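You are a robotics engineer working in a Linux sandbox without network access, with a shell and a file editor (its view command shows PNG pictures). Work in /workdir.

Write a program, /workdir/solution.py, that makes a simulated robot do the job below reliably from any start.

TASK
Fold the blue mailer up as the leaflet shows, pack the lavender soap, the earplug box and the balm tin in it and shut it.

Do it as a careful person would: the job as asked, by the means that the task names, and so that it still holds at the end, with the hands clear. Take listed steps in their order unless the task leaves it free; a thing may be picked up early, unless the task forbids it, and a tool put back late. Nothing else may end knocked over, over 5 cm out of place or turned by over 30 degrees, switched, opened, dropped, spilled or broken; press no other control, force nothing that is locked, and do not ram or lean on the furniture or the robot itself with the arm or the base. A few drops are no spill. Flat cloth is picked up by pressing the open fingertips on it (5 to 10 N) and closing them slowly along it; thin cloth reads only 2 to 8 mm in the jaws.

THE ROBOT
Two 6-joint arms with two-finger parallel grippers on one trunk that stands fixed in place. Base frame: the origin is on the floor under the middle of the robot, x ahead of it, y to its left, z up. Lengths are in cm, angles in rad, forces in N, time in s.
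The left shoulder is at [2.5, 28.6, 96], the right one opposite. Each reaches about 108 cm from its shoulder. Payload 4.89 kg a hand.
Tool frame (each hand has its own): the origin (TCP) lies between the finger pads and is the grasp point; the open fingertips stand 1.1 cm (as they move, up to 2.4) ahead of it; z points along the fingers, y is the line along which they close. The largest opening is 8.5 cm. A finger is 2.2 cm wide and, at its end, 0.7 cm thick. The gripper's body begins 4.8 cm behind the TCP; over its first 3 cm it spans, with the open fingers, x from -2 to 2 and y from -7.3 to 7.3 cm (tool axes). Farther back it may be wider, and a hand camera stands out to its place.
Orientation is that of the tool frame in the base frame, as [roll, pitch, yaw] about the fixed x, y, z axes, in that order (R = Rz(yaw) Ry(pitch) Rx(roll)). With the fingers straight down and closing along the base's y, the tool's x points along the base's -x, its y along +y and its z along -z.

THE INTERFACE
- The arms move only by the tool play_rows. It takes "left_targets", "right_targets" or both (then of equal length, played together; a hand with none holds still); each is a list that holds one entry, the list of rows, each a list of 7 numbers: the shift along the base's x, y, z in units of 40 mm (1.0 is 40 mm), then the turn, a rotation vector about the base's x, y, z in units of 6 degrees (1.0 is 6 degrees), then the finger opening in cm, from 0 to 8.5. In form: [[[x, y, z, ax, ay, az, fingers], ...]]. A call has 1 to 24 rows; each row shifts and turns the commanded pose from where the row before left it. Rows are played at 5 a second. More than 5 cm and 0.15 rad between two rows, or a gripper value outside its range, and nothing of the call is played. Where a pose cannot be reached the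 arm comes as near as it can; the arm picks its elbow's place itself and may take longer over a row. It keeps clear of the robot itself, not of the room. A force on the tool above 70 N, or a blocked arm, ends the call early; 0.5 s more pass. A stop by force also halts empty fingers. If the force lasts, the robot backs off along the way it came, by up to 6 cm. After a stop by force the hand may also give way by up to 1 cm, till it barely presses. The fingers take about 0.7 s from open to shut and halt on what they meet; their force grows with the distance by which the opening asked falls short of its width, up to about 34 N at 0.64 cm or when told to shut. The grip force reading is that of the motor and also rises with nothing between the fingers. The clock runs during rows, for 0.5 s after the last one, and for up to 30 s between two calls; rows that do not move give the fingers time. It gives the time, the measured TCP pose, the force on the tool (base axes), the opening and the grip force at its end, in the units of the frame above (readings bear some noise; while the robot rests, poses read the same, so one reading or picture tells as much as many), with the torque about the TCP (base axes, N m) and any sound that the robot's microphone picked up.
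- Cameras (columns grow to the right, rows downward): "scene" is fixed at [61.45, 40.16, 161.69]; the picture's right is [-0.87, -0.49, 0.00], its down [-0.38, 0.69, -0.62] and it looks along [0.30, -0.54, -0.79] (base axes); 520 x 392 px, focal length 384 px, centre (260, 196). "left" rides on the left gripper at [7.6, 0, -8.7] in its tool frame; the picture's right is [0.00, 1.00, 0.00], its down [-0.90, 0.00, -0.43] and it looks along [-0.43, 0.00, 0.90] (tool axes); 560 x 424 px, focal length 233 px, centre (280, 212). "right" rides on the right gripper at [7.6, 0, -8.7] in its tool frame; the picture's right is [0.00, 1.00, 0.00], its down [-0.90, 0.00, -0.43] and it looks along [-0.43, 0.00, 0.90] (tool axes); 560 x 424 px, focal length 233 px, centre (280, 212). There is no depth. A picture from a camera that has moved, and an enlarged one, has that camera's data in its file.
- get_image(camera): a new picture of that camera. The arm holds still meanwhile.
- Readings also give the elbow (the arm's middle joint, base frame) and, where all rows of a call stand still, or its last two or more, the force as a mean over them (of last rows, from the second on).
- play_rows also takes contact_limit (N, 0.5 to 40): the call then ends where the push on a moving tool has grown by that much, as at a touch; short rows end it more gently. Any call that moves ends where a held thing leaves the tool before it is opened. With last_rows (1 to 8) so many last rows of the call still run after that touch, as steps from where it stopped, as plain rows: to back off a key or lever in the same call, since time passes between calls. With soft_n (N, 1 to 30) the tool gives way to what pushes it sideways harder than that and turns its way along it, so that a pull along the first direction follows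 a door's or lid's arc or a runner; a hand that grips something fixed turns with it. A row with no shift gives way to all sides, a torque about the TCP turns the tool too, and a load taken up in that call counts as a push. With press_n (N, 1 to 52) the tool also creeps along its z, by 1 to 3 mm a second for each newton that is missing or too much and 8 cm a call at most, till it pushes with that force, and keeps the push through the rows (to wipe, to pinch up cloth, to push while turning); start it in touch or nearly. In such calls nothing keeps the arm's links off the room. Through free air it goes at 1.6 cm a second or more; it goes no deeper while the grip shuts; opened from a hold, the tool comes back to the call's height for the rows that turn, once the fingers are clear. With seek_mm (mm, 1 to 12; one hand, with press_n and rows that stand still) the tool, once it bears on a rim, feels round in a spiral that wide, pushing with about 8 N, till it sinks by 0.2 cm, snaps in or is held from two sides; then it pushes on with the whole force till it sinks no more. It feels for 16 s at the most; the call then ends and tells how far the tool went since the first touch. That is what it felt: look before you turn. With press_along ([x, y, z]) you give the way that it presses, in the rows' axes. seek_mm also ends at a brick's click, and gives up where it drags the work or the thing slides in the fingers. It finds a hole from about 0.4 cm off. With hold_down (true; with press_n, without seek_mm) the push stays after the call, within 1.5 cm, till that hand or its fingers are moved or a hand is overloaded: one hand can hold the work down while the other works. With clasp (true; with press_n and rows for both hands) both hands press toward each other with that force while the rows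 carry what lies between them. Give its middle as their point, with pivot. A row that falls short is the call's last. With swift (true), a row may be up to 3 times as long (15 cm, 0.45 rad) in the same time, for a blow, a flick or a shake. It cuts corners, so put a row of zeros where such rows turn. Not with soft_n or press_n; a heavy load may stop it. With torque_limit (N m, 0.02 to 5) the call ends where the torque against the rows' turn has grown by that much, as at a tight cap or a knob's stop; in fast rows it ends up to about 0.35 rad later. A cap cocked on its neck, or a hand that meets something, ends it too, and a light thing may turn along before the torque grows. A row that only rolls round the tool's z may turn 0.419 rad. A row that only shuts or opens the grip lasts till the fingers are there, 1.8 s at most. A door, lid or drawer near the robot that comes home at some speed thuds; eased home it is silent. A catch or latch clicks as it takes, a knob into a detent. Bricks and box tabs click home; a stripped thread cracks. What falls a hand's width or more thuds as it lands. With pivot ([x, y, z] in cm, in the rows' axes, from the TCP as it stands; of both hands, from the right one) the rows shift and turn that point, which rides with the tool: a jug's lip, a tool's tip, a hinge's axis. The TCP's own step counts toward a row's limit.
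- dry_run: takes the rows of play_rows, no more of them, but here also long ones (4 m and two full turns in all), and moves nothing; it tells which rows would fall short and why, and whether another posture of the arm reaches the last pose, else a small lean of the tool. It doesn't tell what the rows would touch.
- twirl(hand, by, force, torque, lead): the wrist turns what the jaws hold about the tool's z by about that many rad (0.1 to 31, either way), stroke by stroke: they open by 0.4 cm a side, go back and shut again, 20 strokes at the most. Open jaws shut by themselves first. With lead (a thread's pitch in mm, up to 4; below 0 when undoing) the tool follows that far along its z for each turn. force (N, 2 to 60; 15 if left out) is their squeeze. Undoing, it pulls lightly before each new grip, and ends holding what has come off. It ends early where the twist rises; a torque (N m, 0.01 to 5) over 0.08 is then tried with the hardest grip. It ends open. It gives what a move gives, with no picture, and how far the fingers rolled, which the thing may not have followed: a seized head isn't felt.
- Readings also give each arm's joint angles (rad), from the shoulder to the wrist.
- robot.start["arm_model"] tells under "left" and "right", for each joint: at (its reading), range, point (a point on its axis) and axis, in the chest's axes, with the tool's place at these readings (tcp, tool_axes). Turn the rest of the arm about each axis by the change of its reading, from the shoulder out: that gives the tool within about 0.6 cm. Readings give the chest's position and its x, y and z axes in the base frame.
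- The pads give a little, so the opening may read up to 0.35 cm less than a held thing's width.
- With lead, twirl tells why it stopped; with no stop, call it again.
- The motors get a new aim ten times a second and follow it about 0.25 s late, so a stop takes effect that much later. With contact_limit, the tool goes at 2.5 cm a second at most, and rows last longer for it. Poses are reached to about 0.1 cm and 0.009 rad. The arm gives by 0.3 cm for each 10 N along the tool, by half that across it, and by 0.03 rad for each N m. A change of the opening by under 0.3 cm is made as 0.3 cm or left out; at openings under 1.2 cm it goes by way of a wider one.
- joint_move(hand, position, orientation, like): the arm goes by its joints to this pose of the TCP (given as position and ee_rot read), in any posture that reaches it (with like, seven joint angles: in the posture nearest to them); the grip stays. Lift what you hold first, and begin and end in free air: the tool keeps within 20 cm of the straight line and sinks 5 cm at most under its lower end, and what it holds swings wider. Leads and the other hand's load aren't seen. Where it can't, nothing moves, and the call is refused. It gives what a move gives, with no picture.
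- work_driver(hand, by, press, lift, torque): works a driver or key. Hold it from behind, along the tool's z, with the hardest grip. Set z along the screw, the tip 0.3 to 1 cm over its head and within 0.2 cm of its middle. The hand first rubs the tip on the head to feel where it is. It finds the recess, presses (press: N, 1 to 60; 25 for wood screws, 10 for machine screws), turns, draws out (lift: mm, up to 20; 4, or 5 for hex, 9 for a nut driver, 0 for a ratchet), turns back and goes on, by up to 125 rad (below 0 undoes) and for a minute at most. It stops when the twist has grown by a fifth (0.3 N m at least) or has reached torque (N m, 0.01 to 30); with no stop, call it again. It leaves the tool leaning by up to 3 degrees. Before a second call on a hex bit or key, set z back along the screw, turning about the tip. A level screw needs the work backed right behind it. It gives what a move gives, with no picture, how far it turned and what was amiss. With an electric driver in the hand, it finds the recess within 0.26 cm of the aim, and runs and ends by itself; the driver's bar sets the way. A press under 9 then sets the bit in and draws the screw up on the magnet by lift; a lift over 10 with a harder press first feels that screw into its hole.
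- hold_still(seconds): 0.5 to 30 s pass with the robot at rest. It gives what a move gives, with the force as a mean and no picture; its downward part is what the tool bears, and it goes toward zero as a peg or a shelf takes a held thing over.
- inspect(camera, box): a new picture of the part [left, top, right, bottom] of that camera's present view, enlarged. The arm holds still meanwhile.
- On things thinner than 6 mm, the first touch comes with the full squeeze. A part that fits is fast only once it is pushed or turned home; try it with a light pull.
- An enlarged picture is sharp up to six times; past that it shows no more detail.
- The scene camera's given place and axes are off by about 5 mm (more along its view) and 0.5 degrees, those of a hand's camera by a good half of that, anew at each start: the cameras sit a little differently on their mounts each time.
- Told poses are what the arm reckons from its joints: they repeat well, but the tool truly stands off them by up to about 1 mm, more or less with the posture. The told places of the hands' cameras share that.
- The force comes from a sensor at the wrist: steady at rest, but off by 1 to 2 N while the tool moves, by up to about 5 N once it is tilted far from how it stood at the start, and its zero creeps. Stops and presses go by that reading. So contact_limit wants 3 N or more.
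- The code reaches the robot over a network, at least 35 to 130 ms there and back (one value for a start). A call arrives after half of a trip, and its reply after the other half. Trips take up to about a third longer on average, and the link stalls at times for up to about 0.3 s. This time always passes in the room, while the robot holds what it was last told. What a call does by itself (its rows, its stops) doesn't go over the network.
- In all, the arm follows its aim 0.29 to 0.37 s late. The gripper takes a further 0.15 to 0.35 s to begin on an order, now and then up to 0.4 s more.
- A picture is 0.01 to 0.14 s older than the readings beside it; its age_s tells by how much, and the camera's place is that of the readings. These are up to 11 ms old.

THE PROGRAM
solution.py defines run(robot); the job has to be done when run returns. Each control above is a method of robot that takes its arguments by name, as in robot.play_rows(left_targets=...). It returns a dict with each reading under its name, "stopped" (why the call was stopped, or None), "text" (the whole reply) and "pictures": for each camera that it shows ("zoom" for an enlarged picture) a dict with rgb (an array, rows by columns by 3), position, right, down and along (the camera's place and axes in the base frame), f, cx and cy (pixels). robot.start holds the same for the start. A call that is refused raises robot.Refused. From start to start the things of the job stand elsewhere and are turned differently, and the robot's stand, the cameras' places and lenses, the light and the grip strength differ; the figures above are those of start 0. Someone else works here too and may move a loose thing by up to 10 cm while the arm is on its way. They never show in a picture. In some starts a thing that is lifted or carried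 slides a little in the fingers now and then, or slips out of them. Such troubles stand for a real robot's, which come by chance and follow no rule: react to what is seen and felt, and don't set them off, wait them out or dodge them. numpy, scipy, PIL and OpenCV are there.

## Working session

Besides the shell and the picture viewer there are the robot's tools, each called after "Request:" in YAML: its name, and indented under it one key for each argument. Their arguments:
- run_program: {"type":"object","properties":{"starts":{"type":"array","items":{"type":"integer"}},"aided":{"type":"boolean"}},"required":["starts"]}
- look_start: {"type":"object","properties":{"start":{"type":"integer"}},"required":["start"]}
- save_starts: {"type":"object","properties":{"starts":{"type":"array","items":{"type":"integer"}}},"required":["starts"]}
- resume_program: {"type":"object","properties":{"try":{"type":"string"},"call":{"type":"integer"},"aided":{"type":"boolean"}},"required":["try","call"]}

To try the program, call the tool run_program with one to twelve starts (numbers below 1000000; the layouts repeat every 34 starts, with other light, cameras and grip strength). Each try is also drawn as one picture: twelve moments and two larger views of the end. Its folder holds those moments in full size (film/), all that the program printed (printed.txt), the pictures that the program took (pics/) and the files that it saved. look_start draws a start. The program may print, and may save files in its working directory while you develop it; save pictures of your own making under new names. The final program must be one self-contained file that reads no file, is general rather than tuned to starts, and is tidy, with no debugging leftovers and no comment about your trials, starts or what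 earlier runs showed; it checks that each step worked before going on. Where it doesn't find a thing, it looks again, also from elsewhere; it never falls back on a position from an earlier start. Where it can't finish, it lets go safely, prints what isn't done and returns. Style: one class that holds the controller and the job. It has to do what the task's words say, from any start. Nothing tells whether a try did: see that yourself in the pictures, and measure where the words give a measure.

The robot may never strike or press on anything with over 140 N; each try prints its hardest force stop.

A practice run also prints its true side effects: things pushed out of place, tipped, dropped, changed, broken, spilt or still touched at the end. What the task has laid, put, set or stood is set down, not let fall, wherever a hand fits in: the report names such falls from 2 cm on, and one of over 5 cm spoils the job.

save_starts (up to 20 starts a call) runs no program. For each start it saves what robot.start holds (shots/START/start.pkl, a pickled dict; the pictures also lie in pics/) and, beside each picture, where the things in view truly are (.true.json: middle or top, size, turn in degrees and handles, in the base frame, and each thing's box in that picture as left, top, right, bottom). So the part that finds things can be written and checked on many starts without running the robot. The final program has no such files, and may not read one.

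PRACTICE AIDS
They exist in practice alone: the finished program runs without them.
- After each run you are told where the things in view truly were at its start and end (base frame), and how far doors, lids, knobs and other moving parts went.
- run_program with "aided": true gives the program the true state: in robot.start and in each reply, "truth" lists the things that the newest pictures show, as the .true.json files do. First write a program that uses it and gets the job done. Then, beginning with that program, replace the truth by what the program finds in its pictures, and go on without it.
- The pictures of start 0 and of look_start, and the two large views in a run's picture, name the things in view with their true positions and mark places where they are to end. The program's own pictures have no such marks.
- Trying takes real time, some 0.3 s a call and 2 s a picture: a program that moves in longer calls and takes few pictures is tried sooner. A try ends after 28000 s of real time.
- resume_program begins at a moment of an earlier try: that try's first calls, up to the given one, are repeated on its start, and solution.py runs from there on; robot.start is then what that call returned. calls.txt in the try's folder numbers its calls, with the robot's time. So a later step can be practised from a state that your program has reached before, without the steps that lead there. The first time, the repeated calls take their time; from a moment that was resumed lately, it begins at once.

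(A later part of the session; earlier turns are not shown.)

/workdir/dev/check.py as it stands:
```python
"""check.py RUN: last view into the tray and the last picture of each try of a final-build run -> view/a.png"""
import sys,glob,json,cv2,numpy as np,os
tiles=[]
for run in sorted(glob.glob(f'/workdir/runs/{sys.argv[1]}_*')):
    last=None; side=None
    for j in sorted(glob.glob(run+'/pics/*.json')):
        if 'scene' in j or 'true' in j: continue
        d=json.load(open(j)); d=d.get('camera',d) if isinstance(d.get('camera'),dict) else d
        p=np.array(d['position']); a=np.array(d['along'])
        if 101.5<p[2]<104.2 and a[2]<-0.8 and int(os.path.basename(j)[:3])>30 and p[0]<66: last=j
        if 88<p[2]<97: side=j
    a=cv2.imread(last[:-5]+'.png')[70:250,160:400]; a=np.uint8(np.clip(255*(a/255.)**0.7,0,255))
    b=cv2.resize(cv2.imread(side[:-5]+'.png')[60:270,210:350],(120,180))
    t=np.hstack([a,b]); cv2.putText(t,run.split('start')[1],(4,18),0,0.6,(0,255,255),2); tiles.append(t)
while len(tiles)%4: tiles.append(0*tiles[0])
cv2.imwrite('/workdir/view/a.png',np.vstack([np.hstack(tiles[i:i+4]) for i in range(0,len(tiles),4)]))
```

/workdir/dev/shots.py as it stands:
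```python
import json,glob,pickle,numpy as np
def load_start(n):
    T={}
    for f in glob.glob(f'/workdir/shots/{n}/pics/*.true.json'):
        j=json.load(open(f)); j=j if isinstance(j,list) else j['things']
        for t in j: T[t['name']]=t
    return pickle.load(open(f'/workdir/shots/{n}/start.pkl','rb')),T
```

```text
truly, at the start (base frame, cm): blue mailer middle [74.7, -5.5, 74.1], turned -74.0 degrees; lavender soap middle [82.0, 26.5, 75.8], turned -94.0 degrees; blue mailer inside top [75.1, -5.4, 74.3], turned -74.0 degrees; earplug box middle [90.7, 25.9, 75.7], turned -94.0 degrees; balm tin middle [80.4, -40.2, 75.7], turned -55.0 degrees; long cork mat middle [86.1, 26.2, 74.4], turned -4.0 degrees; blue mailer right front ear middle [68.9, -17.8, 74.1], turned to -0.0 degrees (shut 90.0, open 0.0); blue mailer left inner wall middle [69.1, 14.2, 74.2], turned to -0.0 degrees (shut 90.0, open 0.0); blue mailer right wall top middle [79.1, -21.2, 74.1], turned to 0.0 degrees (shut 90.0, open 0.0); blue mailer right outer wall middle [78.0, -17.2, 74.1], turned to -0.0 degrees (shut 90.0, open 0.0); blue mailer front wall middle [66.0, -7.9, 74.1], turned to 0.0 degrees (shut 90.0, open 0.0); blue mailer right inner wall middle [80.2, -25.2, 74.1], turned to 0.0 degrees (shut 90.0, open 0.0); blue mailer left wall top middle [70.2, 10.3, 74.2], turned to 0.0 degrees (shut 90.0, open 0.0); small cork mat middle [80.4, -40.2, 74.4], turned 35.0 degrees; blue mailer left outer wall middle [71.4, 6.3, 74.2], turned to 0.0 degrees (shut 90.0, open 0.0); blue mailer left back ear middle [80.4, 6.8, 74.1], turned to 0.0 degrees (shut 90.0, open 0.0)
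truly, at the end (base frame, cm): blue mailer right wall top middle [64.9, -12.3, 81.8], turned to 93.4 degrees (shut 90.0, open 0.0); blue mailer left wall top middle [64.8, 3.7, 81.8], turned to 91.4 degrees (shut 90.0, open 0.0); blue mailer right outer wall middle [64.9, -12.6, 78.0], turned to 89.7 degrees (shut 90.0, open 0.0); blue mailer left outer wall middle [64.8, 4.1, 78.0], turned to 89.7 degrees (shut 90.0, open 0.0); blue mailer right lid wing middle [65.1, -11.4, 78.9], turned to 90.8 degrees (shut 90.0, open 0.0); blue mailer left lid wing middle [65.1, 2.9, 78.9], turned to 90.8 degrees (shut 90.0, open 0.0); blue mailer right inner wall middle [64.9, -11.9, 78.1], turned to 86.1 degrees (shut 90.0, open 0.0); blue mailer left inner wall middle [64.8, 3.4, 78.1], turned to 88.1 degrees (shut 90.0, open 0.0); small cork mat middle [80.4, -40.2, 74.4], turned 35.0 degrees; blue mailer lid middle [64.9, -4.3, 81.7], turned to 90.8 degrees (shut 90.0, open 0.0); long cork mat middle [86.1, 26.2, 74.4], turned -4.0 degrees; blue mailer front wall middle [59.7, -4.3, 78.0], turned to 89.3 degrees (shut 90.0, open 0.0); blue mailer back wall middle [69.9, -4.3, 78.0], turned to 91.0 degrees (shut 90.0, open 0.0)
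truly, parts that move: blue mailer right front ear turns from 90 (shut) to 0 (open) degrees: -0 at the start, -0.1 to 172 on the way, 89.5 at the end; blue mailer left inner wall turns from 90 (shut) to 0 (open) degrees: -0 at the start, -0 to 109.9 on the way, 88.1 at the end; blue mailer right wall top turns from 90 (shut) to 0 (open) degrees: 0 at the start, 0 to 98.7 on the way, 93.4 at the end; blue mailer right outer wall turns from 90 (shut) to 0 (open) degrees: -0 at the start, -0 to 90.2 on the way, 89.7 at the end; blue mailer front wall turns from 90 (shut) to 0 (open) degrees: 0 at the start, -6.2 to 134.2 on the way, 89.3 at the end; blue mailer right inner wall turns from 90 (shut) to 0 (open) degrees: 0 at the start, 0 to 100.4 on the way, 86.1 at the end; blue mailer left wall top turns from 90 (shut) to 0 (open) degrees: 0 at the start, 0 to 99.7 on the way, 91.4 at the end; blue mailer left outer wall turns from 90 (shut) to 0 (open) degrees: 0 at the start, 0 to 90.3 on the way, 89.7 at the end
The mailer is folded, packed and shut.

start 563: the program ran to its end; ended at 644 s after 310 calls; force stops 0; side effects: none; picture: runs/063_start563/film.png
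truly, at the start (base frame, cm): blue mailer middle [72.9, -3.0, 74.1], turned -105.0 degrees; lavender soap middle [80.5, 27.9, 75.8], turned 51.0 degrees; blue mailer inside top [73.3, -3.1, 74.3], turned -105.0 degrees; earplug box middle [73.6, 33.4, 75.7], turned 51.0 degrees; balm tin middle [81.3, -41.4, 75.7], turned 92.0 degrees; blue mailer right inner wall middle [67.6, -22.8, 74.1], turned to 0.0 degrees (shut 90.0, open 0.0); blue mailer right wall top middle [68.6, -18.8, 74.1], turned to 0.0 degrees (shut 90.0, open 0.0); blue mailer right front ear middle [61.7, -10.6, 74.1], turned to -0.0 degrees (shut 90.0, open 0.0); blue mailer right outer wall middle [69.7, -14.8, 74.1], turned to -0.0 degrees (shut 90.0, open 0.0); blue mailer left front ear middle [67.0, 9.2, 74.1], turned to -0.0 degrees (shut 90.0, open 0.0); blue mailer right back ear middle [78.8, -15.2, 74.1], turned to -0.0 degrees (shut 90.0, open 0.0); blue mailer front wall middle [64.2, -0.7, 74.1], turned to 0.0 degrees (shut 90.0, open 0.0); blue mailer left wall top middle [77.1, 12.8, 74.2], turned to 0.0 degrees (shut 90.0, open 0.0); blue mailer left outer wall middle [76.0, 8.8, 74.2], turned to 0.0 degrees (shut 90.0, open 0.0); blue mailer back wall middle [81.6, -5.3, 74.1], turned to -0.0 degrees (shut 90.0, open 0.0); blue mailer left inner wall middle [78.2, 16.8, 74.2], turned to -0.0 degrees (shut 90.0, open 0.0)
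truly, at the end (base frame, cm): blue mailer right wall top middle [65.0, -12.5, 81.8], turned to 91.7 degrees (shut 90.0, open 0.0); blue mailer left wall top middle [65.0, 3.5, 81.8], turned to 90.9 degrees (shut 90.0, open 0.0); blue mailer right outer wall middle [65.0, -12.8, 78.0], turned to 89.7 degrees (shut 90.0, open 0.0); blue mailer left outer wall middle [65.0, 3.9, 78.0], turned to 89.7 degrees (shut 90.0, open 0.0); blue mailer right lid wing middle [65.2, -11.7, 78.9], turned to 90.3 degrees (shut 90.0, open 0.0); blue mailer left lid wing middle [65.2, 2.7, 78.9], turned to 90.5 degrees (shut 90.0, open 0.0); long cork mat middle [77.2, 30.5, 74.4], turned 141.0 degrees; blue mailer left inner wall middle [65.0, 3.1, 78.1], turned to 88.5 degrees (shut 90.0, open 0.0); blue mailer right inner wall middle [65.0, -12.1, 78.1], turned to 87.8 degrees (shut 90.0, open 0.0); small cork mat middle [81.3, -41.4, 74.4], turned -178.0 degrees; blue mailer lid middle [65.0, -4.5, 81.7], turned to 90.4 degrees (shut 90.0, open 0.0); blue mailer front wall middle [59.8, -4.5, 78.0], turned to 89.3 degrees (shut 90.0, open 0.0); blue mailer back wall middle [70.1, -4.5, 78.0], turned to 91.0 degrees (shut 90.0, open 0.0)
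truly, parts that move: blue mailer right inner wall turns from 90 (shut) to 0 (open) degrees: 0 at the start, -0.2 to 109.9 on the way, 87.8 at the end; blue mailer right wall top turns from 90 (shut) to 0 (open) degrees: 0 at the start, 0 to 98.9 on the way, 91.7 at the end; blue mailer right front ear turns from 90 (shut) to 0 (open) degrees: -0 at the start, -2 to 172 on the way, 89.5 at the end; blue mailer right outer wall turns from 90 (shut) to 0 (open) degrees: -0 at the start, -0 to 90.4 on the way, 89.7 at the end; blue mailer left front ear turns from 90 (shut) to 0 (open) degrees: -0 at the start, -2 to 166.1 on the way, 90 at the end; blue mailer right back ear turns from 90 (shut) to 0 (open) degrees: -0 at the start, -2.6 to 171.1 on the way, 89.5 at the end; blue mailer front wall turns from 90 (shut) to 0 (open) degrees: 0 at the start, -6.4 to 135.5 on the way, 89.3 at the end; blue mailer left wall top turns from 90 (shut) to 0 (open) degrees: 0 at the start, 0 to 99 on the way, 90.9 at the end
The mailer is folded, packed and shut.

start 566: the program ran to its end; ended at 628 s after 288 calls; force stops 0; side effects: none; picture: runs/063_start566/film.png
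truly, at the start (base frame, cm): blue mailer middle [73.7, -18.7, 74.1], turned -82.0 degrees; lavender soap middle [81.4, 11.9, 75.8], turned -72.0 degrees; blue mailer inside top [74.0, -18.7, 74.3], turned -82.0 degrees; earplug box middle [89.8, 14.6, 75.7], turned -72.0 degrees; balm tin middle [85.5, -53.0, 75.7], turned -106.0 degrees; blue mailer right front ear middle [66.3, -30.1, 74.1], turned to -0.0 degrees (shut 90.0, open 0.0); blue mailer right inner wall middle [76.5, -39.0, 74.1], turned to 0.0 degrees (shut 90.0, open 0.0); blue mailer right wall top middle [76.0, -34.9, 74.1], turned to 0.0 degrees (shut 90.0, open 0.0); blue mailer right outer wall middle [75.4, -30.8, 74.1], turned to -0.0 degrees (shut 90.0, open 0.0); blue mailer front wall middle [64.8, -20.0, 74.1], turned to 0.0 degrees (shut 90.0, open 0.0); long cork mat middle [85.4, 13.2, 74.4], turned 18.0 degrees; blue mailer left inner wall middle [70.8, 1.6, 74.2], turned to -0.0 degrees (shut 90.0, open 0.0); blue mailer right back ear middle [83.9, -27.6, 74.1], turned to -0.0 degrees (shut 90.0, open 0.0); blue mailer left wall top middle [71.3, -2.5, 74.2], turned to 0.0 degrees (shut 90.0, open 0.0); small cork mat middle [85.5, -53.0, 74.4], turned -16.0 degrees; blue mailer left front ear middle [63.4, -9.8, 74.1], turned to -0.0 degrees (shut 90.0, open 0.0)
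truly, at the end (base frame, cm): blue mailer right wall top middle [69.8, -20.9, 81.8], turned to 90.9 degrees (shut 90.0, open 0.0); blue mailer left wall top middle [70.1, -4.9, 81.8], turned to 90.7 degrees (shut 90.0, open 0.0); blue mailer right outer wall middle [69.8, -21.3, 78.0], turned to 89.7 degrees (shut 90.0, open 0.0); blue mailer left outer wall middle [70.1, -4.6, 78.0], turned to 89.7 degrees (shut 90.0, open 0.0); blue mailer right lid wing middle [70.0, -20.1, 78.9], turned to 90.3 degrees (shut 90.0, open 0.0); blue mailer left lid wing middle [70.3, -5.8, 78.9], turned to 91.0 degrees (shut 90.0, open 0.0); blue mailer right inner wall middle [69.8, -20.5, 78.1], turned to 88.6 degrees (shut 90.0, open 0.0); blue mailer left inner wall middle [70.1, -5.3, 78.1], turned to 88.8 degrees (shut 90.0, open 0.0); long cork mat middle [85.4, 13.2, 74.4], turned 18.0 degrees; small cork mat middle [85.5, -53.0, 74.4], turned -16.0 degrees; blue mailer lid middle [69.9, -12.9, 81.7], turned to 90.9 degrees (shut 90.0, open 0.0); blue mailer front wall middle [64.7, -12.8, 78.0], turned to 89.3 degrees (shut 90.0, open 0.0); blue mailer back wall middle [75.0, -13.0, 78.0], turned to 91.0 degrees (shut 90.0, open 0.0)
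truly, parts that move: blue mailer right front ear turns from 90 (shut) to 0 (open) degrees: -0 at the start, -1 to 172 on the way, 89.5 at the end; blue mailer right inner wall turns from 90 (shut) to 0 (open) degrees: 0 at the start, 0 to 109.3 on the way, 88.6 at the end; blue mailer right wall top turns from 90 (shut) to 0 (open) degrees: 0 at the start, 0 to 96.9 on the way, 90.9 at the end; blue mailer right outer wall turns from 90 (shut) to 0 (open) degrees: -0 at the start, -0 to 90.5 on the way, 89.7 at the end; blue mailer front wall turns from 90 (shut) to 0 (open) degrees: 0 at the start, -6.2 to 134.8 on the way, 89.3 at the end; blue mailer left inner wall turns from 90 (shut) to 0 (open) degrees: -0 at the start, -0 to 108.2 on the way, 88.8 at the end; blue mailer right back ear turns from 90 (shut) to 0 (open) degrees: -0 at the start, -2.5 to 172 on the way, 89.5 at the end; blue mailer left wall top turns from 90 (shut) to 0 (open) degrees: 0 at the start, 0 to 98.9 on the way, 90.7 at the end
The mailer is folded, packed and shut.

start 568: the program ran to its end; ended at 640 s after 299 calls; force stops 0; side effects: none; picture: runs/063_start568/film.png
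truly, at the start (base frame, cm): blue mailer middle [73.0, -18.8, 74.1], turned -75.0 degrees; lavender soap middle [81.5, 12.3, 75.8], turned -41.0 degrees; blue mailer inside top [73.4, -18.7, 74.3], turned -75.0 degrees; earplug box middle [87.3, 18.9, 75.7], turned -41.0 degrees; balm tin middle [91.6, -54.5, 75.7], turned -69.0 degrees; blue mailer left inner wall middle [67.8, 1.0, 74.2], turned to -0.0 degrees (shut 90.0, open 0.0); blue mailer right front ear middle [67.1, -31.0, 74.1], turned to -0.0 degrees (shut 90.0, open 0.0); blue mailer left wall top middle [68.8, -3.0, 74.2], turned to 0.0 degrees (shut 90.0, open 0.0); blue mailer right inner wall middle [78.2, -38.6, 74.1], turned to 0.0 degrees (shut 90.0, open 0.0); blue mailer right wall top middle [77.2, -34.7, 74.1], turned to 0.0 degrees (shut 90.0, open 0.0); blue mailer left outer wall middle [69.9, -7.0, 74.2], turned to 0.0 degrees (shut 90.0, open 0.0); blue mailer right outer wall middle [76.1, -30.6, 74.1], turned to -0.0 degrees (shut 90.0, open 0.0); long cork mat middle [84.2, 15.5, 74.4], turned 49.0 degrees; blue mailer left front ear middle [61.8, -11.1, 74.1], turned to -0.0 degrees (shut 90.0, open 0.0); blue mailer left back ear middle [78.9, -6.6, 74.1], turned to 0.0 degrees (shut 90.0, open 0.0); blue mailer front wall middle [64.3, -21.1, 74.1], turned to 0.0 degrees (shut 90.0, open 0.0)
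truly, at the end (base frame, cm): blue mailer right wall top middle [69.9, -20.9, 81.8], turned to 91.8 degrees (shut 90.0, open 0.0); blue mailer left wall top middle [69.8, -4.8, 81.8], turned to 91.5 degrees (shut 90.0, open 0.0); blue mailer right outer wall middle [69.9, -21.2, 78.0], turned to 89.7 degrees (shut 90.0, open 0.0); blue mailer left outer wall middle [69.8, -4.5, 78.0], turned to 89.7 degrees (shut 90.0, open 0.0); blue mailer left lid wing middle [70.0, -5.6, 78.9], turned to 89.4 degrees (shut 90.0, open 0.0); blue mailer right lid wing middle [70.1, -20.0, 78.9], turned to 90.3 degrees (shut 90.0, open 0.0); blue mailer right inner wall middle [69.9, -20.5, 78.1], turned to 87.7 degrees (shut 90.0, open 0.0); blue mailer left inner wall middle [69.8, -5.2, 78.1], turned to 88.0 degrees (shut 90.0, open 0.0); long cork mat middle [84.2, 15.5, 74.4], turned 49.0 degrees; blue mailer lid middle [69.8, -12.8, 81.7], turned to 90.3 degrees (shut 90.0, open 0.0); blue mailer front wall middle [64.6, -12.9, 78.0], turned to 89.4 degrees (shut 90.0, open 0.0); blue mailer back wall middle [74.9, -12.8, 78.0], turned to 90.9 degrees (shut 90.0, open 0.0); small cork mat middle [91.6, -54.5, 74.4], turned 21.0 degrees
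truly, parts that move: blue mailer left inner wall turns from 90 (shut) to 0 (open) degrees: -0 at the start, -0 to 104.7 on the way, 88 at the end; blue mailer right front ear turns from 90 (shut) to 0 (open) degrees: -0 at the start, -0.9 to 172 on the way, 89.5 at the end; blue mailer left wall top turns from 90 (shut) to 0 (open) degrees: 0 at the start, 0 to 99.6 on the way, 91.5 at the end; blue mailer right inner wall turns from 90 (shut) to 0 (open) degrees: 0 at the start, 0 to 109.6 on the way, 87.7 at the end; blue mailer right wall top turns from 90 (shut) to 0 (open) degrees: 0 at the start, 0 to 99 on the way, 91.8 at the end; blue mailer left outer wall turns from 90 (shut) to 0 (open) degrees: 0 at the start, -0.6 to 90.3 on the way, 89.7 at the end; blue mailer right outer wall turns from 90 (shut) to 0 (open) degrees: -0 at the start, -0 to 90.4 on the way, 89.7 at the end; blue mailer left front ear turns from 90 (shut) to 0 (open) degrees: -0 at the start, -0.9 to 163.5 on the way, 89.5 at the end
The mailer is folded, packed and shut.

start 570: the program ran to its end; ended at 654 s after 353 calls; force stops 0; side effects: post soap on the floor; picture: runs/063_start570/film.png
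truly, at the start (base frame, cm): blue mailer middle [74.5, -19.3, 74.1], turned -108.0 degrees; lavender soap middle [90.4, 14.8, 75.8], turned 71.0 degrees; blue mailer inside top [74.8, -19.4, 74.3], turned -108.0 degrees; earplug box middle [82.1, 17.7, 75.7], turned 71.0 degrees; balm tin middle [84.8, -56.5, 75.7], turned 52.0 degrees; blue mailer right inner wall middle [68.0, -38.7, 74.1], turned to 0.0 degrees (shut 90.0, open 0.0); blue mailer right wall top middle [69.3, -34.8, 74.1], turned to 0.0 degrees (shut 90.0, open 0.0); blue mailer right front ear middle [62.8, -26.2, 74.1], turned to -0.0 degrees (shut 90.0, open 0.0); blue mailer right outer wall middle [70.6, -30.9, 74.1], turned to -0.0 degrees (shut 90.0, open 0.0); blue mailer left front ear middle [69.3, -6.7, 74.1], turned to -0.0 degrees (shut 90.0, open 0.0); blue mailer right back ear middle [79.6, -31.8, 74.1], turned to -0.0 degrees (shut 90.0, open 0.0); blue mailer front wall middle [66.0, -16.5, 74.1], turned to 0.0 degrees (shut 90.0, open 0.0); blue mailer left inner wall middle [80.9, 0.1, 74.2], turned to -0.0 degrees (shut 90.0, open 0.0); blue mailer left wall top middle [79.6, -3.7, 74.2], turned to 0.0 degrees (shut 90.0, open 0.0); blue mailer left outer wall middle [78.3, -7.7, 74.2], turned to 0.0 degrees (shut 90.0, open 0.0); long cork mat middle [86.4, 16.2, 74.4], turned 161.0 degrees
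truly, at the end (base frame, cm): earplug box middle [37.7, -0.3, 3.0], turned -62.0 degrees; balm tin middle [38.0, 5.3, 2.6], turned 137.0 degrees; long cork mat middle [86.4, 16.2, 74.4], turned 161.0 degrees; small cork mat middle [84.8, -56.5, 74.4], turned 142.0 degrees
truly, parts that move: blue mailer right inner wall turns from 90 (shut) to 0 (open) degrees: 0 at the start, 0 to 110.3 on the way, 87.9 at the end; blue mailer right wall top turns from 90 (shut) to 0 (open) degrees: 0 at the start, 0 to 98.8 on the way, 91.5 at the end; blue mailer right front ear turns from 90 (shut) to 0 (open) degrees: -0 at the start, -1.6 to 172 on the way, 89.5 at the end; blue mailer right outer wall turns from 90 (shut) to 0 (open) degrees: -0 at the start, -0 to 90.3 on the way, 89.7 at the end; blue mailer left front ear turns from 90 (shut) to 0 (open) degrees: -0 at the start, -1.6 to 165.8 on the way, 90 at the end; blue mailer right back ear turns from 90 (shut) to 0 (open) degrees: -0 at the start, -1.7 to 166.9 on the way, 89.5 at the end; blue mailer front wall turns from 90 (shut) to 0 (open) degrees: 0 at the start, -6.8 to 135.2 on the way, 90.4 at the end; blue mailer left inner wall turns from 90 (shut) to 0 (open) degrees: -0 at the start, -0 to 109.2 on the way, 87.6 at the end
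Couldn't shut the lid: the tray has slipped from under the left hand.
While clearing the hands: the mailer isn't seen as it should be.
Couldn't shut the lid: the mailer isn't seen as it should be.
While clearing the hands: the mailer isn't seen as it should be.
Couldn't shut the lid: the mailer isn't seen as it should be.
While clearing the hands: the mailer isn't seen as it should be.
Couldn't shut the lid: the mailer isn't seen as it should be.
While clearing the hands: the mailer isn't seen as it should be.
Not done: shut the lid.

start 571: the program ran to its end; ended at 714 s after 346 calls; force stops 0; side effects: none; picture: runs/063_start571/film.png
truly, at the start (base frame, cm): blue mailer middle [74.0, -5.6, 74.1], turned -89.0 degrees; lavender soap middle [89.0, 25.4, 75.8], turned 172.0 degrees; blue mailer inside top [74.4, -5.6, 74.3], turned -89.0 degrees; earplug box middle [87.8, 16.6, 75.7], turned 172.0 degrees; balm tin middle [67.6, -41.5, 75.7], turned 63.0 degrees; blue mailer left front ear middle [65.1, 4.6, 74.1], turned to -0.0 degrees (shut 90.0, open 0.0); blue mailer right front ear middle [65.3, -15.9, 74.1], turned to -0.0 degrees (shut 90.0, open 0.0); blue mailer left inner wall middle [73.8, 14.9, 74.2], turned to -0.0 degrees (shut 90.0, open 0.0); blue mailer right inner wall middle [74.3, -26.0, 74.1], turned to 0.0 degrees (shut 90.0, open 0.0); blue mailer right wall top middle [74.2, -21.9, 74.1], turned to 0.0 degrees (shut 90.0, open 0.0); blue mailer left wall top middle [73.9, 10.8, 74.2], turned to 0.0 degrees (shut 90.0, open 0.0); blue mailer right outer wall middle [74.2, -17.8, 74.1], turned to -0.0 degrees (shut 90.0, open 0.0); small cork mat middle [67.6, -41.5, 74.4], turned 153.0 degrees; blue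 mailer left outer wall middle [73.9, 6.6, 74.2], turned to 0.0 degrees (shut 90.0, open 0.0); blue mailer front wall middle [65.1, -5.7, 74.1], turned to 0.0 degrees (shut 90.0, open 0.0); blue mailer right back ear middle [83.0, -15.8, 74.1], turned to -0.0 degrees (shut 90.0, open 0.0)
truly, at the end (base frame, cm): small cork mat middle [67.6, -41.5, 74.4], turned 153.0 degrees; blue mailer right wall top middle [64.9, -14.2, 81.8], turned to 91.7 degrees (shut 90.0, open 0.0); blue mailer left wall top middle [64.9, 1.8, 81.8], turned to 90.4 degrees (shut 90.0, open 0.0); blue mailer right outer wall middle [64.9, -14.5, 78.0], turned to 89.7 degrees (shut 90.0, open 0.0); blue mailer left outer wall middle [64.9, 2.2, 78.0], turned to 89.7 degrees (shut 90.0, open 0.0); blue mailer right lid wing middle [65.0, -13.3, 79.0], turned to 91.0 degrees (shut 90.0, open 0.0); blue mailer left lid wing middle [65.1, 1.0, 79.0], turned to 90.3 degrees (shut 90.0, open 0.0); blue mailer right inner wall middle [64.9, -13.8, 78.1], turned to 87.8 degrees (shut 90.0, open 0.0); blue mailer left inner wall middle [64.9, 1.4, 78.1], turned to 89.0 degrees (shut 90.0, open 0.0); blue mailer lid middle [64.9, -6.2, 81.8], turned to 89.0 degrees (shut 90.0, open 0.0); blue mailer tuck flap middle [60.0, -6.2, 78.4], turned to 90.7 degrees (shut 90.0, open 0.0); blue mailer front wall middle [59.7, -6.2, 78.0], turned to 89.3 degrees (shut 90.0, open 0.0); long cork mat middle [88.4, 21.2, 74.4], turned -98.0 degrees; blue mailer back wall middle [70.0, -6.2, 78.0], turned to 91.0 degrees (shut 90.0, open 0.0)
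truly, parts that move: blue mailer left front ear turns from 90 (shut) to 0 (open) degrees: -0 at the start, -0.4 to 165.6 on the way, 89.7 at the end; blue mailer right front ear turns from 90 (shut) to 0 (open) degrees: -0 at the start, -0.4 to 172 on the way, 89.5 at the end; blue mailer left inner wall turns from 90 (shut) to 0 (open) degrees: -0 at the start, -0 to 108.2 on the way, 89 at the end; blue mailer right inner wall turns from 90 (shut) to 0 (open) degrees: 0 at the start, 0 to 108.9 on the way, 87.8 at the end; blue mailer right wall top turns from 90 (shut) to 0 (open) degrees: 0 at the start, 0 to 98.7 on the way, 91.7 at the end; blue mailer left wall top turns from 90 (shut) to 0 (open) degrees: 0 at the start, 0 to 99 on the way, 90.4 at the end; blue mailer right outer wall turns from 90 (shut) to 0 (open) degrees: -0 at the start, -0 to 90.4 on the way, 89.7 at the end; blue mailer left outer wall turns from 90 (shut) to 0 (open) degrees: 0 at the start, -0.4 to 90.3 on the way, 89.7 at the end
Couldn't pack the lavender soap: the lavender soap has slipped out.
The mailer is folded, packed and shut.
```

```bash
cd /workdir
python3 dev/check.py 063; cat runs/063_start570/printed.txt; tail -75 runs/063_start570/calls.txt | cut -c1-200
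```

```text
Couldn't shut the lid: the tray has slipped from under the left hand.
While clearing the hands: the mailer isn't seen as it should be.
Couldn't shut the lid: the mailer isn't seen as it should be.
While clearing the hands: the mailer isn't seen as it should be.
Couldn't shut the lid: the mailer isn't seen as it should be.
While clearing the hands: the mailer isn't seen as it should be.
Couldn't shut the lid: the mailer isn't seen as it should be.
While clearing the hands: the mailer isn't seen as it should be.
Not done: shut the lid.
279 590.1 s play_rows
280 591.0 s play_rows
281 596.9 s play_rows
282 600.4 s hold_still
283 604.6 s play_rows
284 606.3 s play_rows
285 607.8 s play_rows
286 611.7 s play_rows
287 613.4 s play_rows
288 614.9 s play_rows
289 620.5 s play_rows
290 622.0 s play_rows
291 623.0 s play_rows
292 623.1 s get_image
293 623.2 s get_image
294 624.5 s play_rows
295 624.6 s get_image
296 624.7 s get_image
297 626.1 s play_rows
298 626.2 s get_image
299 626.3 s get_image
300 627.6 s play_rows
301 627.7 s get_image
302 627.8 s get_image
303 629.2 s play_rows
304 629.3 s get_image
305 629.4 s get_image
306 630.6 s play_rows
307 630.7 s get_image
308 630.8 s get_image
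309 632.1 s play_rows
310 632.2 s get_image
311 632.3 s get_image
312 633.7 s play_rows
313 633.8 s get_image
314 633.9 s get_image
315 635.2 s play_rows
316 635.3 s get_image
317 635.4 s get_image
318 636.8 s play_rows
319 636.9 s get_image
320 637.0 s get_image
321 638.3 s play_rows
322 638.4 s get_image
323 638.5 s get_image
324 639.9 s play_rows
325 640.1 s get_image
326 640.2 s get_image
327 641.5 s play_rows
328 641.6 s get_image
329 641.8 s get_image
330 643.1 s play_rows
331 643.2 s get_image
332 643.3 s get_image
333 644.8 s play_rows
334 644.9 s get_image
335 645.0 s get_image
336 646.4 s play_rows
337 646.5 s get_image
338 646.6 s get_image
339 648.0 s play_rows
340 648.1 s get_image
341 648.2 s get_image
342 649.6 s play_rows
343 649.6 s get_image
344 649.8 s get_image
345 651.2 s play_rows
346 651.2 s get_image
347 651.4 s get_image
348 652.7 s play_rows
349 652.8 s get_image
350 652.9 s get_image
351 654.2 s play_rows
352 654.3 s get_image
353 654.4 s get_image
```

View /workdir/runs/063_start570/film.png

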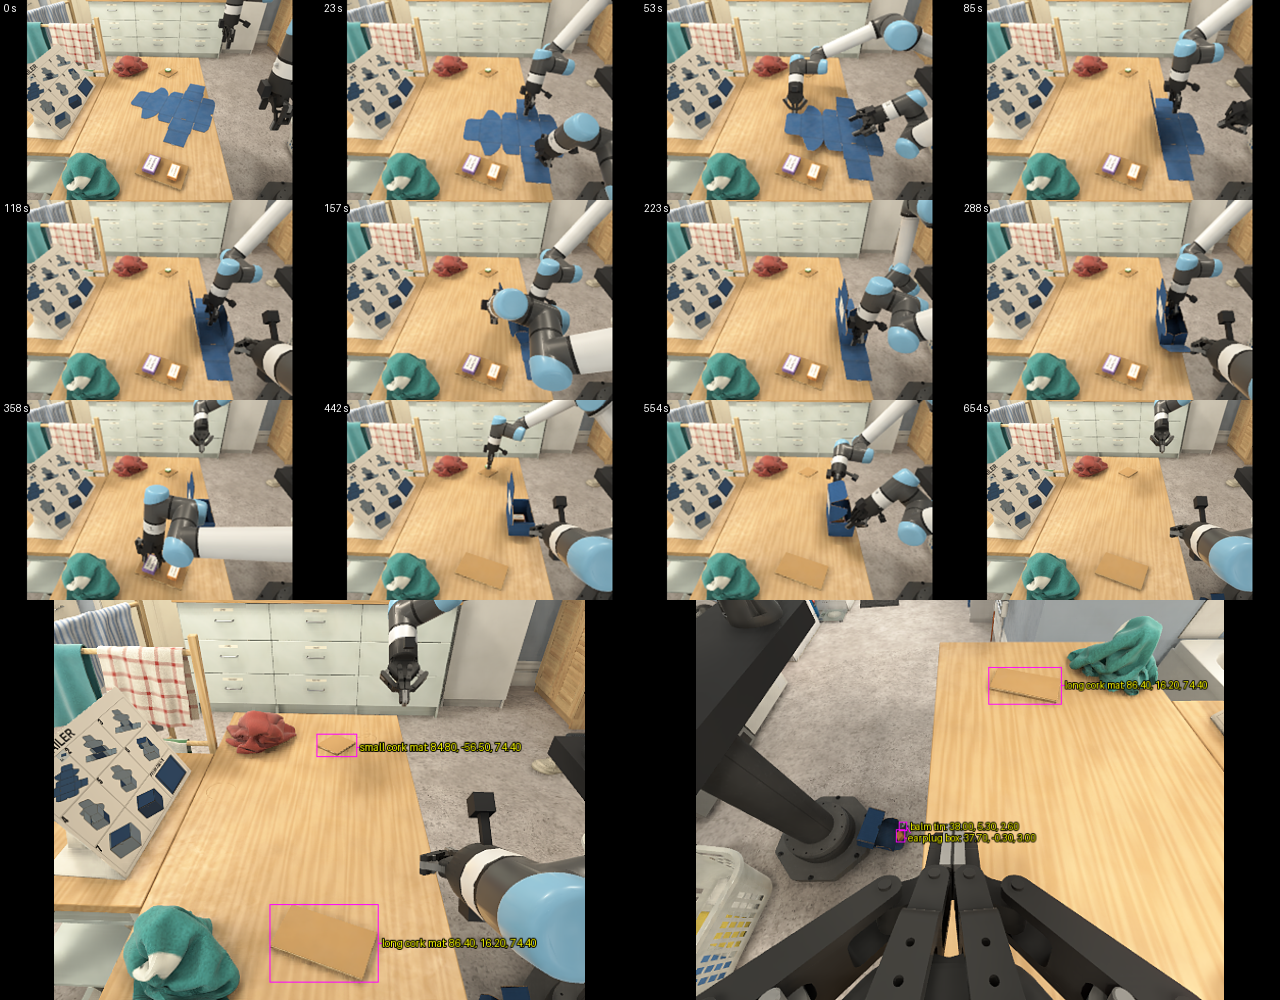

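View /workdir/view/a.png

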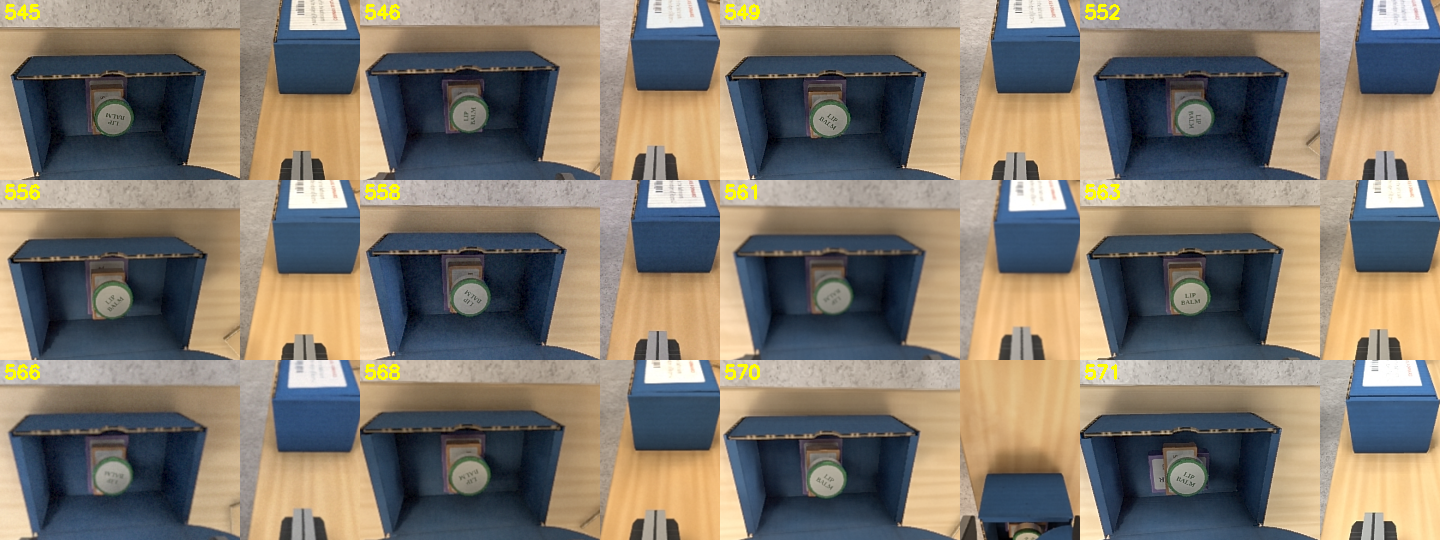

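```bash
cd /workdir && sed -n 255,284p runs/063_start570/calls.txt; ls runs/063_start570 runs/063_start570/film; ls runs/063_start570/pics | grep png | tail -70 | head -30; cat dev/res.sh; cat dev/mk2.sh; cat dev/mont.py; sed -n '/^class Dev/,$p' dev/*dev*.py 2>/dev/null | head -90; ls dev
```

```text
255 539.5 s play_rows
256 541.2 s play_rows
257 543.6 s play_rows
258 546.5 s play_rows
259 550.9 s play_rows
260 554.5 s hold_still
261 557.2 s play_rows
262 558.9 s play_rows
263 560.2 s play_rows
264 560.3 s get_image
265 563.8 s play_rows
266 563.9 s get_image
267 566.0 s play_rows
268 568.4 s play_rows
269 572.1 s play_rows
270 572.2 s get_image
271 572.3 s get_image
272 578.2 s play_rows
273 579.4 s play_rows
274 579.4 s get_image
275 581.0 s play_rows
276 583.1 s play_rows
277 584.8 s play_rows
278 587.2 s play_rows
279 590.1 s play_rows
280 591.0 s play_rows
281 596.9 s play_rows
282 600.4 s hold_still
283 604.6 s play_rows
284 606.3 s play_rows
runs/063_start570:
calls.txt
film
film.png
pics
printed.txt
solution.py

runs/063_start570/film:
00_0s.png
01_23s.png
02_53s.png
03_85s.png
04_118s.png
05_157s.png
06_223s.png
07_288s.png
08_358s.png
09_442s.png
10_554s.png
11_654s.png
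201_left.png
203_left.png
205_left.png
206_right.png
209_left.png
211_left.png
220_right.png
228_left.png
230_left.png
232_left.png
233_right.png
236_right.png
238_right.png
247_left.png
254_right.png
256_right.png
258_left.png
259_right.png
262_right.png
279_left.png
287_left.png
289_left.png
291_left.png
304_right.png
306_right.png
310_left.png
311_right.png
314_left.png
334_left.png
335_right.png
#!/bin/bash
# res.sh run shot first [last]  -> solution.py that takes the state of that picture and runs these steps
cd /workdir
python3 - "$@" <<'P' | dev/mk2.sh
import sys,pickle
run,k,first=sys.argv[1],int(sys.argv[2]),int(sys.argv[3]); last=int(sys.argv[4]) if len(sys.argv)>4 else 99
d=pickle.load(open(f'/workdir/runs/{run}/shot{k:03d}.pkl','rb'))
L=lambda a:[round(float(x),4) for x in a]
print('def run(robot):\n    s=Dev(robot)')
print(f'    s.place=vec(*{L(d["place"])}); s.edge={float(d["edge"])}; s.angles={ {n:round(float(a),1) for n,a in d["angles"].items()} }; s.stack={d.get("stack",5.5)}')
print(f'    s.mounts={{h:vec(*m) for h,m in { {h:L(m) for h,m in d["mounts"].items()} }.items()}}')
print(f'    s.goods={{h:vec(*m) for h,m in { {h:L(m) for h,m in d["goods"].items()} }.items()}}')
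print(f'    s.look(); s.go({first},{last})')
P
#!/bin/bash
cd /workdir; cat dev/src/[a-d]_*.py dev/wrap.py - > solution.py
import sys, glob
from PIL import Image, ImageDraw
run, cols = sys.argv[1], int(sys.argv[2])
files = [glob.glob(f"runs/{run}/pics/{n}*.png")[0] for n in sys.argv[3:]]
ims = [Image.open(f).convert("RGB") for f in files]
w, h = 560, 424
out = Image.new("RGB", (w*cols, h*((len(ims)+cols-1)//cols)))
for i,(im,f) in enumerate(zip(ims,files)):
    ImageDraw.Draw(im).text((4,4), f.split('/')[-1], fill=(255,255,0))
    out.paste(im, (w*(i%cols), h*(i//cols)))
out.save("view/a.png")
check.py
crop.py
d.sh
drop.py
edges.json
edit.py
fake.py
fake2.py
fg.py
final.py
final_052.py
final_054.py
final_063.py
g1.py
g2.py
g3.py
g4.py
g5.py
g6.py
g7.py
g8.py
g9.py
inject.py
lib.py
lib2.py
looks.py
mk.sh
mk2.sh
mont.py
mosaic.py
off.py
p.sh
reach.py
res.sh
sheet.py
shots.py
src
src_037
src_042
src_045
src_048
src_052
src_054
src_063
state.py
steps.py
steps_v1.py
sum.sh
t.py
util.py
v.py
wrap.py
```

```bash
cd /workdir && cat dev/wrap.py; cat dev/fake2.py | head -60; ls runs/063_start570/pics | grep png | awk -F_ '{printf "%s ", $1"_"$2}' | cut -c1-1600
```

```text
# ================= dev only =================
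import pickle as _pickle, time as _time
np.set_printoptions(precision=2, suppress=True, linewidth=200)
_log=open('log.txt','w')
def log(*a): print(*a,file=_log,flush=True)
TN={'lid wing':'wing','tuck flap':'flap','lid flap':'flap'}
def short(n): return ''.join(w[0] for w in n.split()).upper()+('g' if 'wing' in n else '')
class Dev(MailerJob):
    def __init__(s,robot):
        super().__init__(robot); s.truth={}; s.n=0; s.shots=[]; s.take(robot.start); s.loud=False
    def take(s,r):
        for t in r.get('truth') or []:
            n=t['name'].replace('blue mailer ','')
            for a,b in TN.items(): n=n.replace(a,b)
            s.truth[n]=t
    def call(s,control,**k):
        r=super().call(control,**k); s.n+=1; s.take(r)
        ex=' | '.join(l for l in r['text'].split('\n') if l.startswith('heard'))
        if r.get('stopped') or ex: log(f'   #{s.n}',str(r.get('stopped')).replace('the force on the tool changed by as much as was asked','touch')[:160],ex)
        if control=='get_image':
            p=dict(r['pictures'][k['camera']])
            _pickle.dump(dict(camera=k['camera'],shot=p,reading={a:b for a,b in s.reading.items() if a not in('pictures','text','truth','arm_model')},edge=s.edge,stack=s.stack,goods=dict(s.goods),truth=dict(s.truth),place=s.place,angles=dict(s.angles),mounts=s.mounts),open(f'shot{s.n:03d}.pkl','wb'))
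        return r
    def true_place(s):
        m=s.truth['blue mailer']; return vec(*m['centre'][:2],wrap(m['yaw']+90))
    def true_angles(s): return {n:s.truth[n]['now'] if n in s.truth and 'now' in s.truth[n] else 0. for n in PANELS}
    def note(s,tag=''):
        f=lambda h:'%.0f %.0f %.0f w%.2f'%(*s.reading[h+'_ft_force'],s.width(h))
        T=''
        if 'blue mailer' in s.truth:
            A={n:a for n,a in s.true_angles().items() if abs(a)>2.5 and not(s.angles['left inner wall']==90 and abs(a-90)<4.5 and n not in('lid','flap') and 'wing' not in n)}
            T=' '.join(f'{short(n)}={a:.0f}' for n,a in A.items())+' | d %.1f %.1f %.0f'%tuple(s.true_place()-s.place)
        log(f'#{s.n} t={s.reading["t"]:.0f}',tag,'|',T,'| L',f('left'),'R',f('right'))
    def tab(s,hand,tag=''):
        if 'blue mailer' not in s.truth: return s.note(tag)
        A=s.true_angles(); a,b,c=(A[f'{hand} {n}'] for n in('outer wall','wall top','inner wall'))
        v=8.3+7.8*cosd(a)+0.6*cosd(a+b)+7.85*cosd(a+b+c); z=0.15+7.8*sind(a)+0.6*sind(a+b)+7.85*sind(a+b+c)
        f=lambda h:'%.0f %.0f %.0f w%.2f g%.0f'%(*s.reading[h+'_ft_force'],s.width(h),s.reading[h+'_grip_force'])
        log(f'#{s.n} {tag} OW {a:.1f} WT {b:.1f} IW {c:.1f} tab v{v:.2f} z{z:.2f} FW {A["front wall"]:.1f} BW {A["back wall"]:.1f} |',f(hand),'| other',f(OTHER[hand]),'| d %.2f %.2f %.1f'%tuple(s.true_place()-s.place))
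    shapes=[]
    def note_shape(s,rest,score,share,place,ground):
        s.shapes=s.shapes+[(score,share,RESTS.index(rest),ground,place)]
    def find_shape(s,name,*a,**k):
        s.shapes=[]; r=super().find_shape(name,*a,**k)
        s.said=' ; '.join('%s g%.1f sc%.3f sh%.2f uv %.1f %.1f y%.0f'%(('up','dn','side','end')[r],g,sc,sh,*s.in_tray_frame(p)[:2],p[2]) for sc,sh,r,g,p in sorted(s.shapes,key=lambda f:-f[0])[:3])
        log('   shape',name,s.said); return r
    first,last=0,99
    def steps(s): return super().steps()[s.first:s.last+1]
    def go(s,first=0,last=99):
        s.first,s.last=first,last; s.run(); s.note('END'); s.picture('scene')
    def attempt(s,task,step,loose):
        log(f'== {getattr(step,"func",step).__name__} {getattr(step,"args","")} #{s.n}'); return super().attempt(task,step,loose)
    def look(s,*a,**k):
        super().look(*a,**k); s.note('look '+' '.join(f'{short(n)}={v:.0f}' for n,v in s.angles.items() if abs(v)>2.5 and v!=90))
    def fit(s,*a,**k):
        r=super().fit(*a,**k); log('   share %.2f'%r); return r
    fine=False
    def push(s,hand,path,*a,**k):
        if not s.fine: return super().push(hand,path,*a,**k)
        for i in range(0,len(path),2):
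            try: super().push(hand,path[i:i+2],*a,**k)
            finally: s.note('  push')
"""a robot that only follows the rows"""
import sys,pickle,json,numpy as np,os,glob
from scipy.spatial.transform import Rotation as Rot
sys.path.insert(0,'/workdir'); sys.path.insert(0,'/workdir/dev')
from shots import load_start
class Fake:
    class Refused(Exception): pass
    def __init__(f,n):
        f.start,f.T=load_start(n); f.s=dict(f.start); f.s['text']=''; f.s['stopped']=None
        f.s['truth']=f.start['truth']=list(f.T.values())
    def play_rows(f,**k):
        for h in('left','right'):
            rows=k.get(h+'_targets',[[]])[0]
            assert len(rows)<=24
            for r in rows:
                assert np.linalg.norm(r[:3])*4<=5 and np.radians(np.linalg.norm(r[3:6])*6)<=0.15 and 0<=r[6]<=8.5,r
                f.s[h+'_position']=np.array(f.s[h+'_position'])+4*np.array(r[:3])
                f.s[h+'_ee_rot']=(Rot.from_rotvec(np.radians(6*np.array(r[3:6])))*Rot.from_euler('xyz',f.s[h+'_ee_rot'])).as_euler('xyz'); f.s[h+'_gripper_width']=r[6]
            n=len(rows) or locals().get('n',0)
        f.s['t']+=0.6+0.2*max(len(k.get(h+'_targets',[[]])[0]) for h in('left','right'))
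        return dict(f.s)
    def hold_still(f,seconds): f.s['t']+=seconds; return dict(f.s)
    def get_image(f,camera): return dict(f.s,pictures=f.start['pictures'])
if __name__=='__main__':
    os.makedirs('/tmp/fk',exist_ok=True); os.chdir('/tmp/fk')
    import solution as S
    for n in map(int,sys.argv[1:]):
        try: S.run(Fake(n))
        except RuntimeError as e: print(n,'ERR',e)
    print(open('log.txt').read())
000_left.png 000_right.png 000_scene.png 001_scene.png 002_left.png 003_right.png 005_left.png 006_right.png 009_left.png 010_right.png 012_left.png 013_right.png 016_left.png 017_right.png 025_left.png 026_right.png 029_left.png 030_right.png 038_left.png 039_right.png 042_left.png 043_right.png 059_left.png 060_right.png 063_left.png 064_right.png 077_left.png 078_right.png 080_right.png 110_right.png 122_right.png 128_right.png 145_left.png 151_left.png 178_left.png 179_right.png 182_left.png 184_left.png 193_right.png 201_left.png 203_left.png 205_left.png 206_right.png 209_left.png 211_left.png 220_right.png 228_left.png 230_left.png 232_left.png 233_right.png 236_right.png 238_right.png 247_left.png 254_right.png 256_right.png 258_left.png 259_right.png 262_right.png 279_left.png 287_left.png 289_left.png 291_left.png 304_right.png 306_right.png 310_left.png 311_right.png 314_left.png 334_left.png 335_right.png 337_left.png 338_right.png 340_left.png 341_right.png 343_left.png 344_right.png 346_left.png 347_right.png 349_left.png 350_right.png 352_left.png 353_right.png 355_left.png 356_right.png 358_left.png 359_right.png 361_left.png 362_right.png 364_left.png 365_right.png 367_left.png 368_right.png 370_left.png 371_right.png 373_left.png 374_right.png 376_left.png 377_right.png 379_left.png 380_right.png 382_left.png 383_right.png 385_left.png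 386_right.png 388_left.png 389_right.png 391_left.png 392_right.png 395_left.png 396_right.png 
```

```bash
cd /workdir && python3 dev/mont.py 063_start570 3 287 289 291 304 306 310 311 314 334
```

```text
(no output)
```

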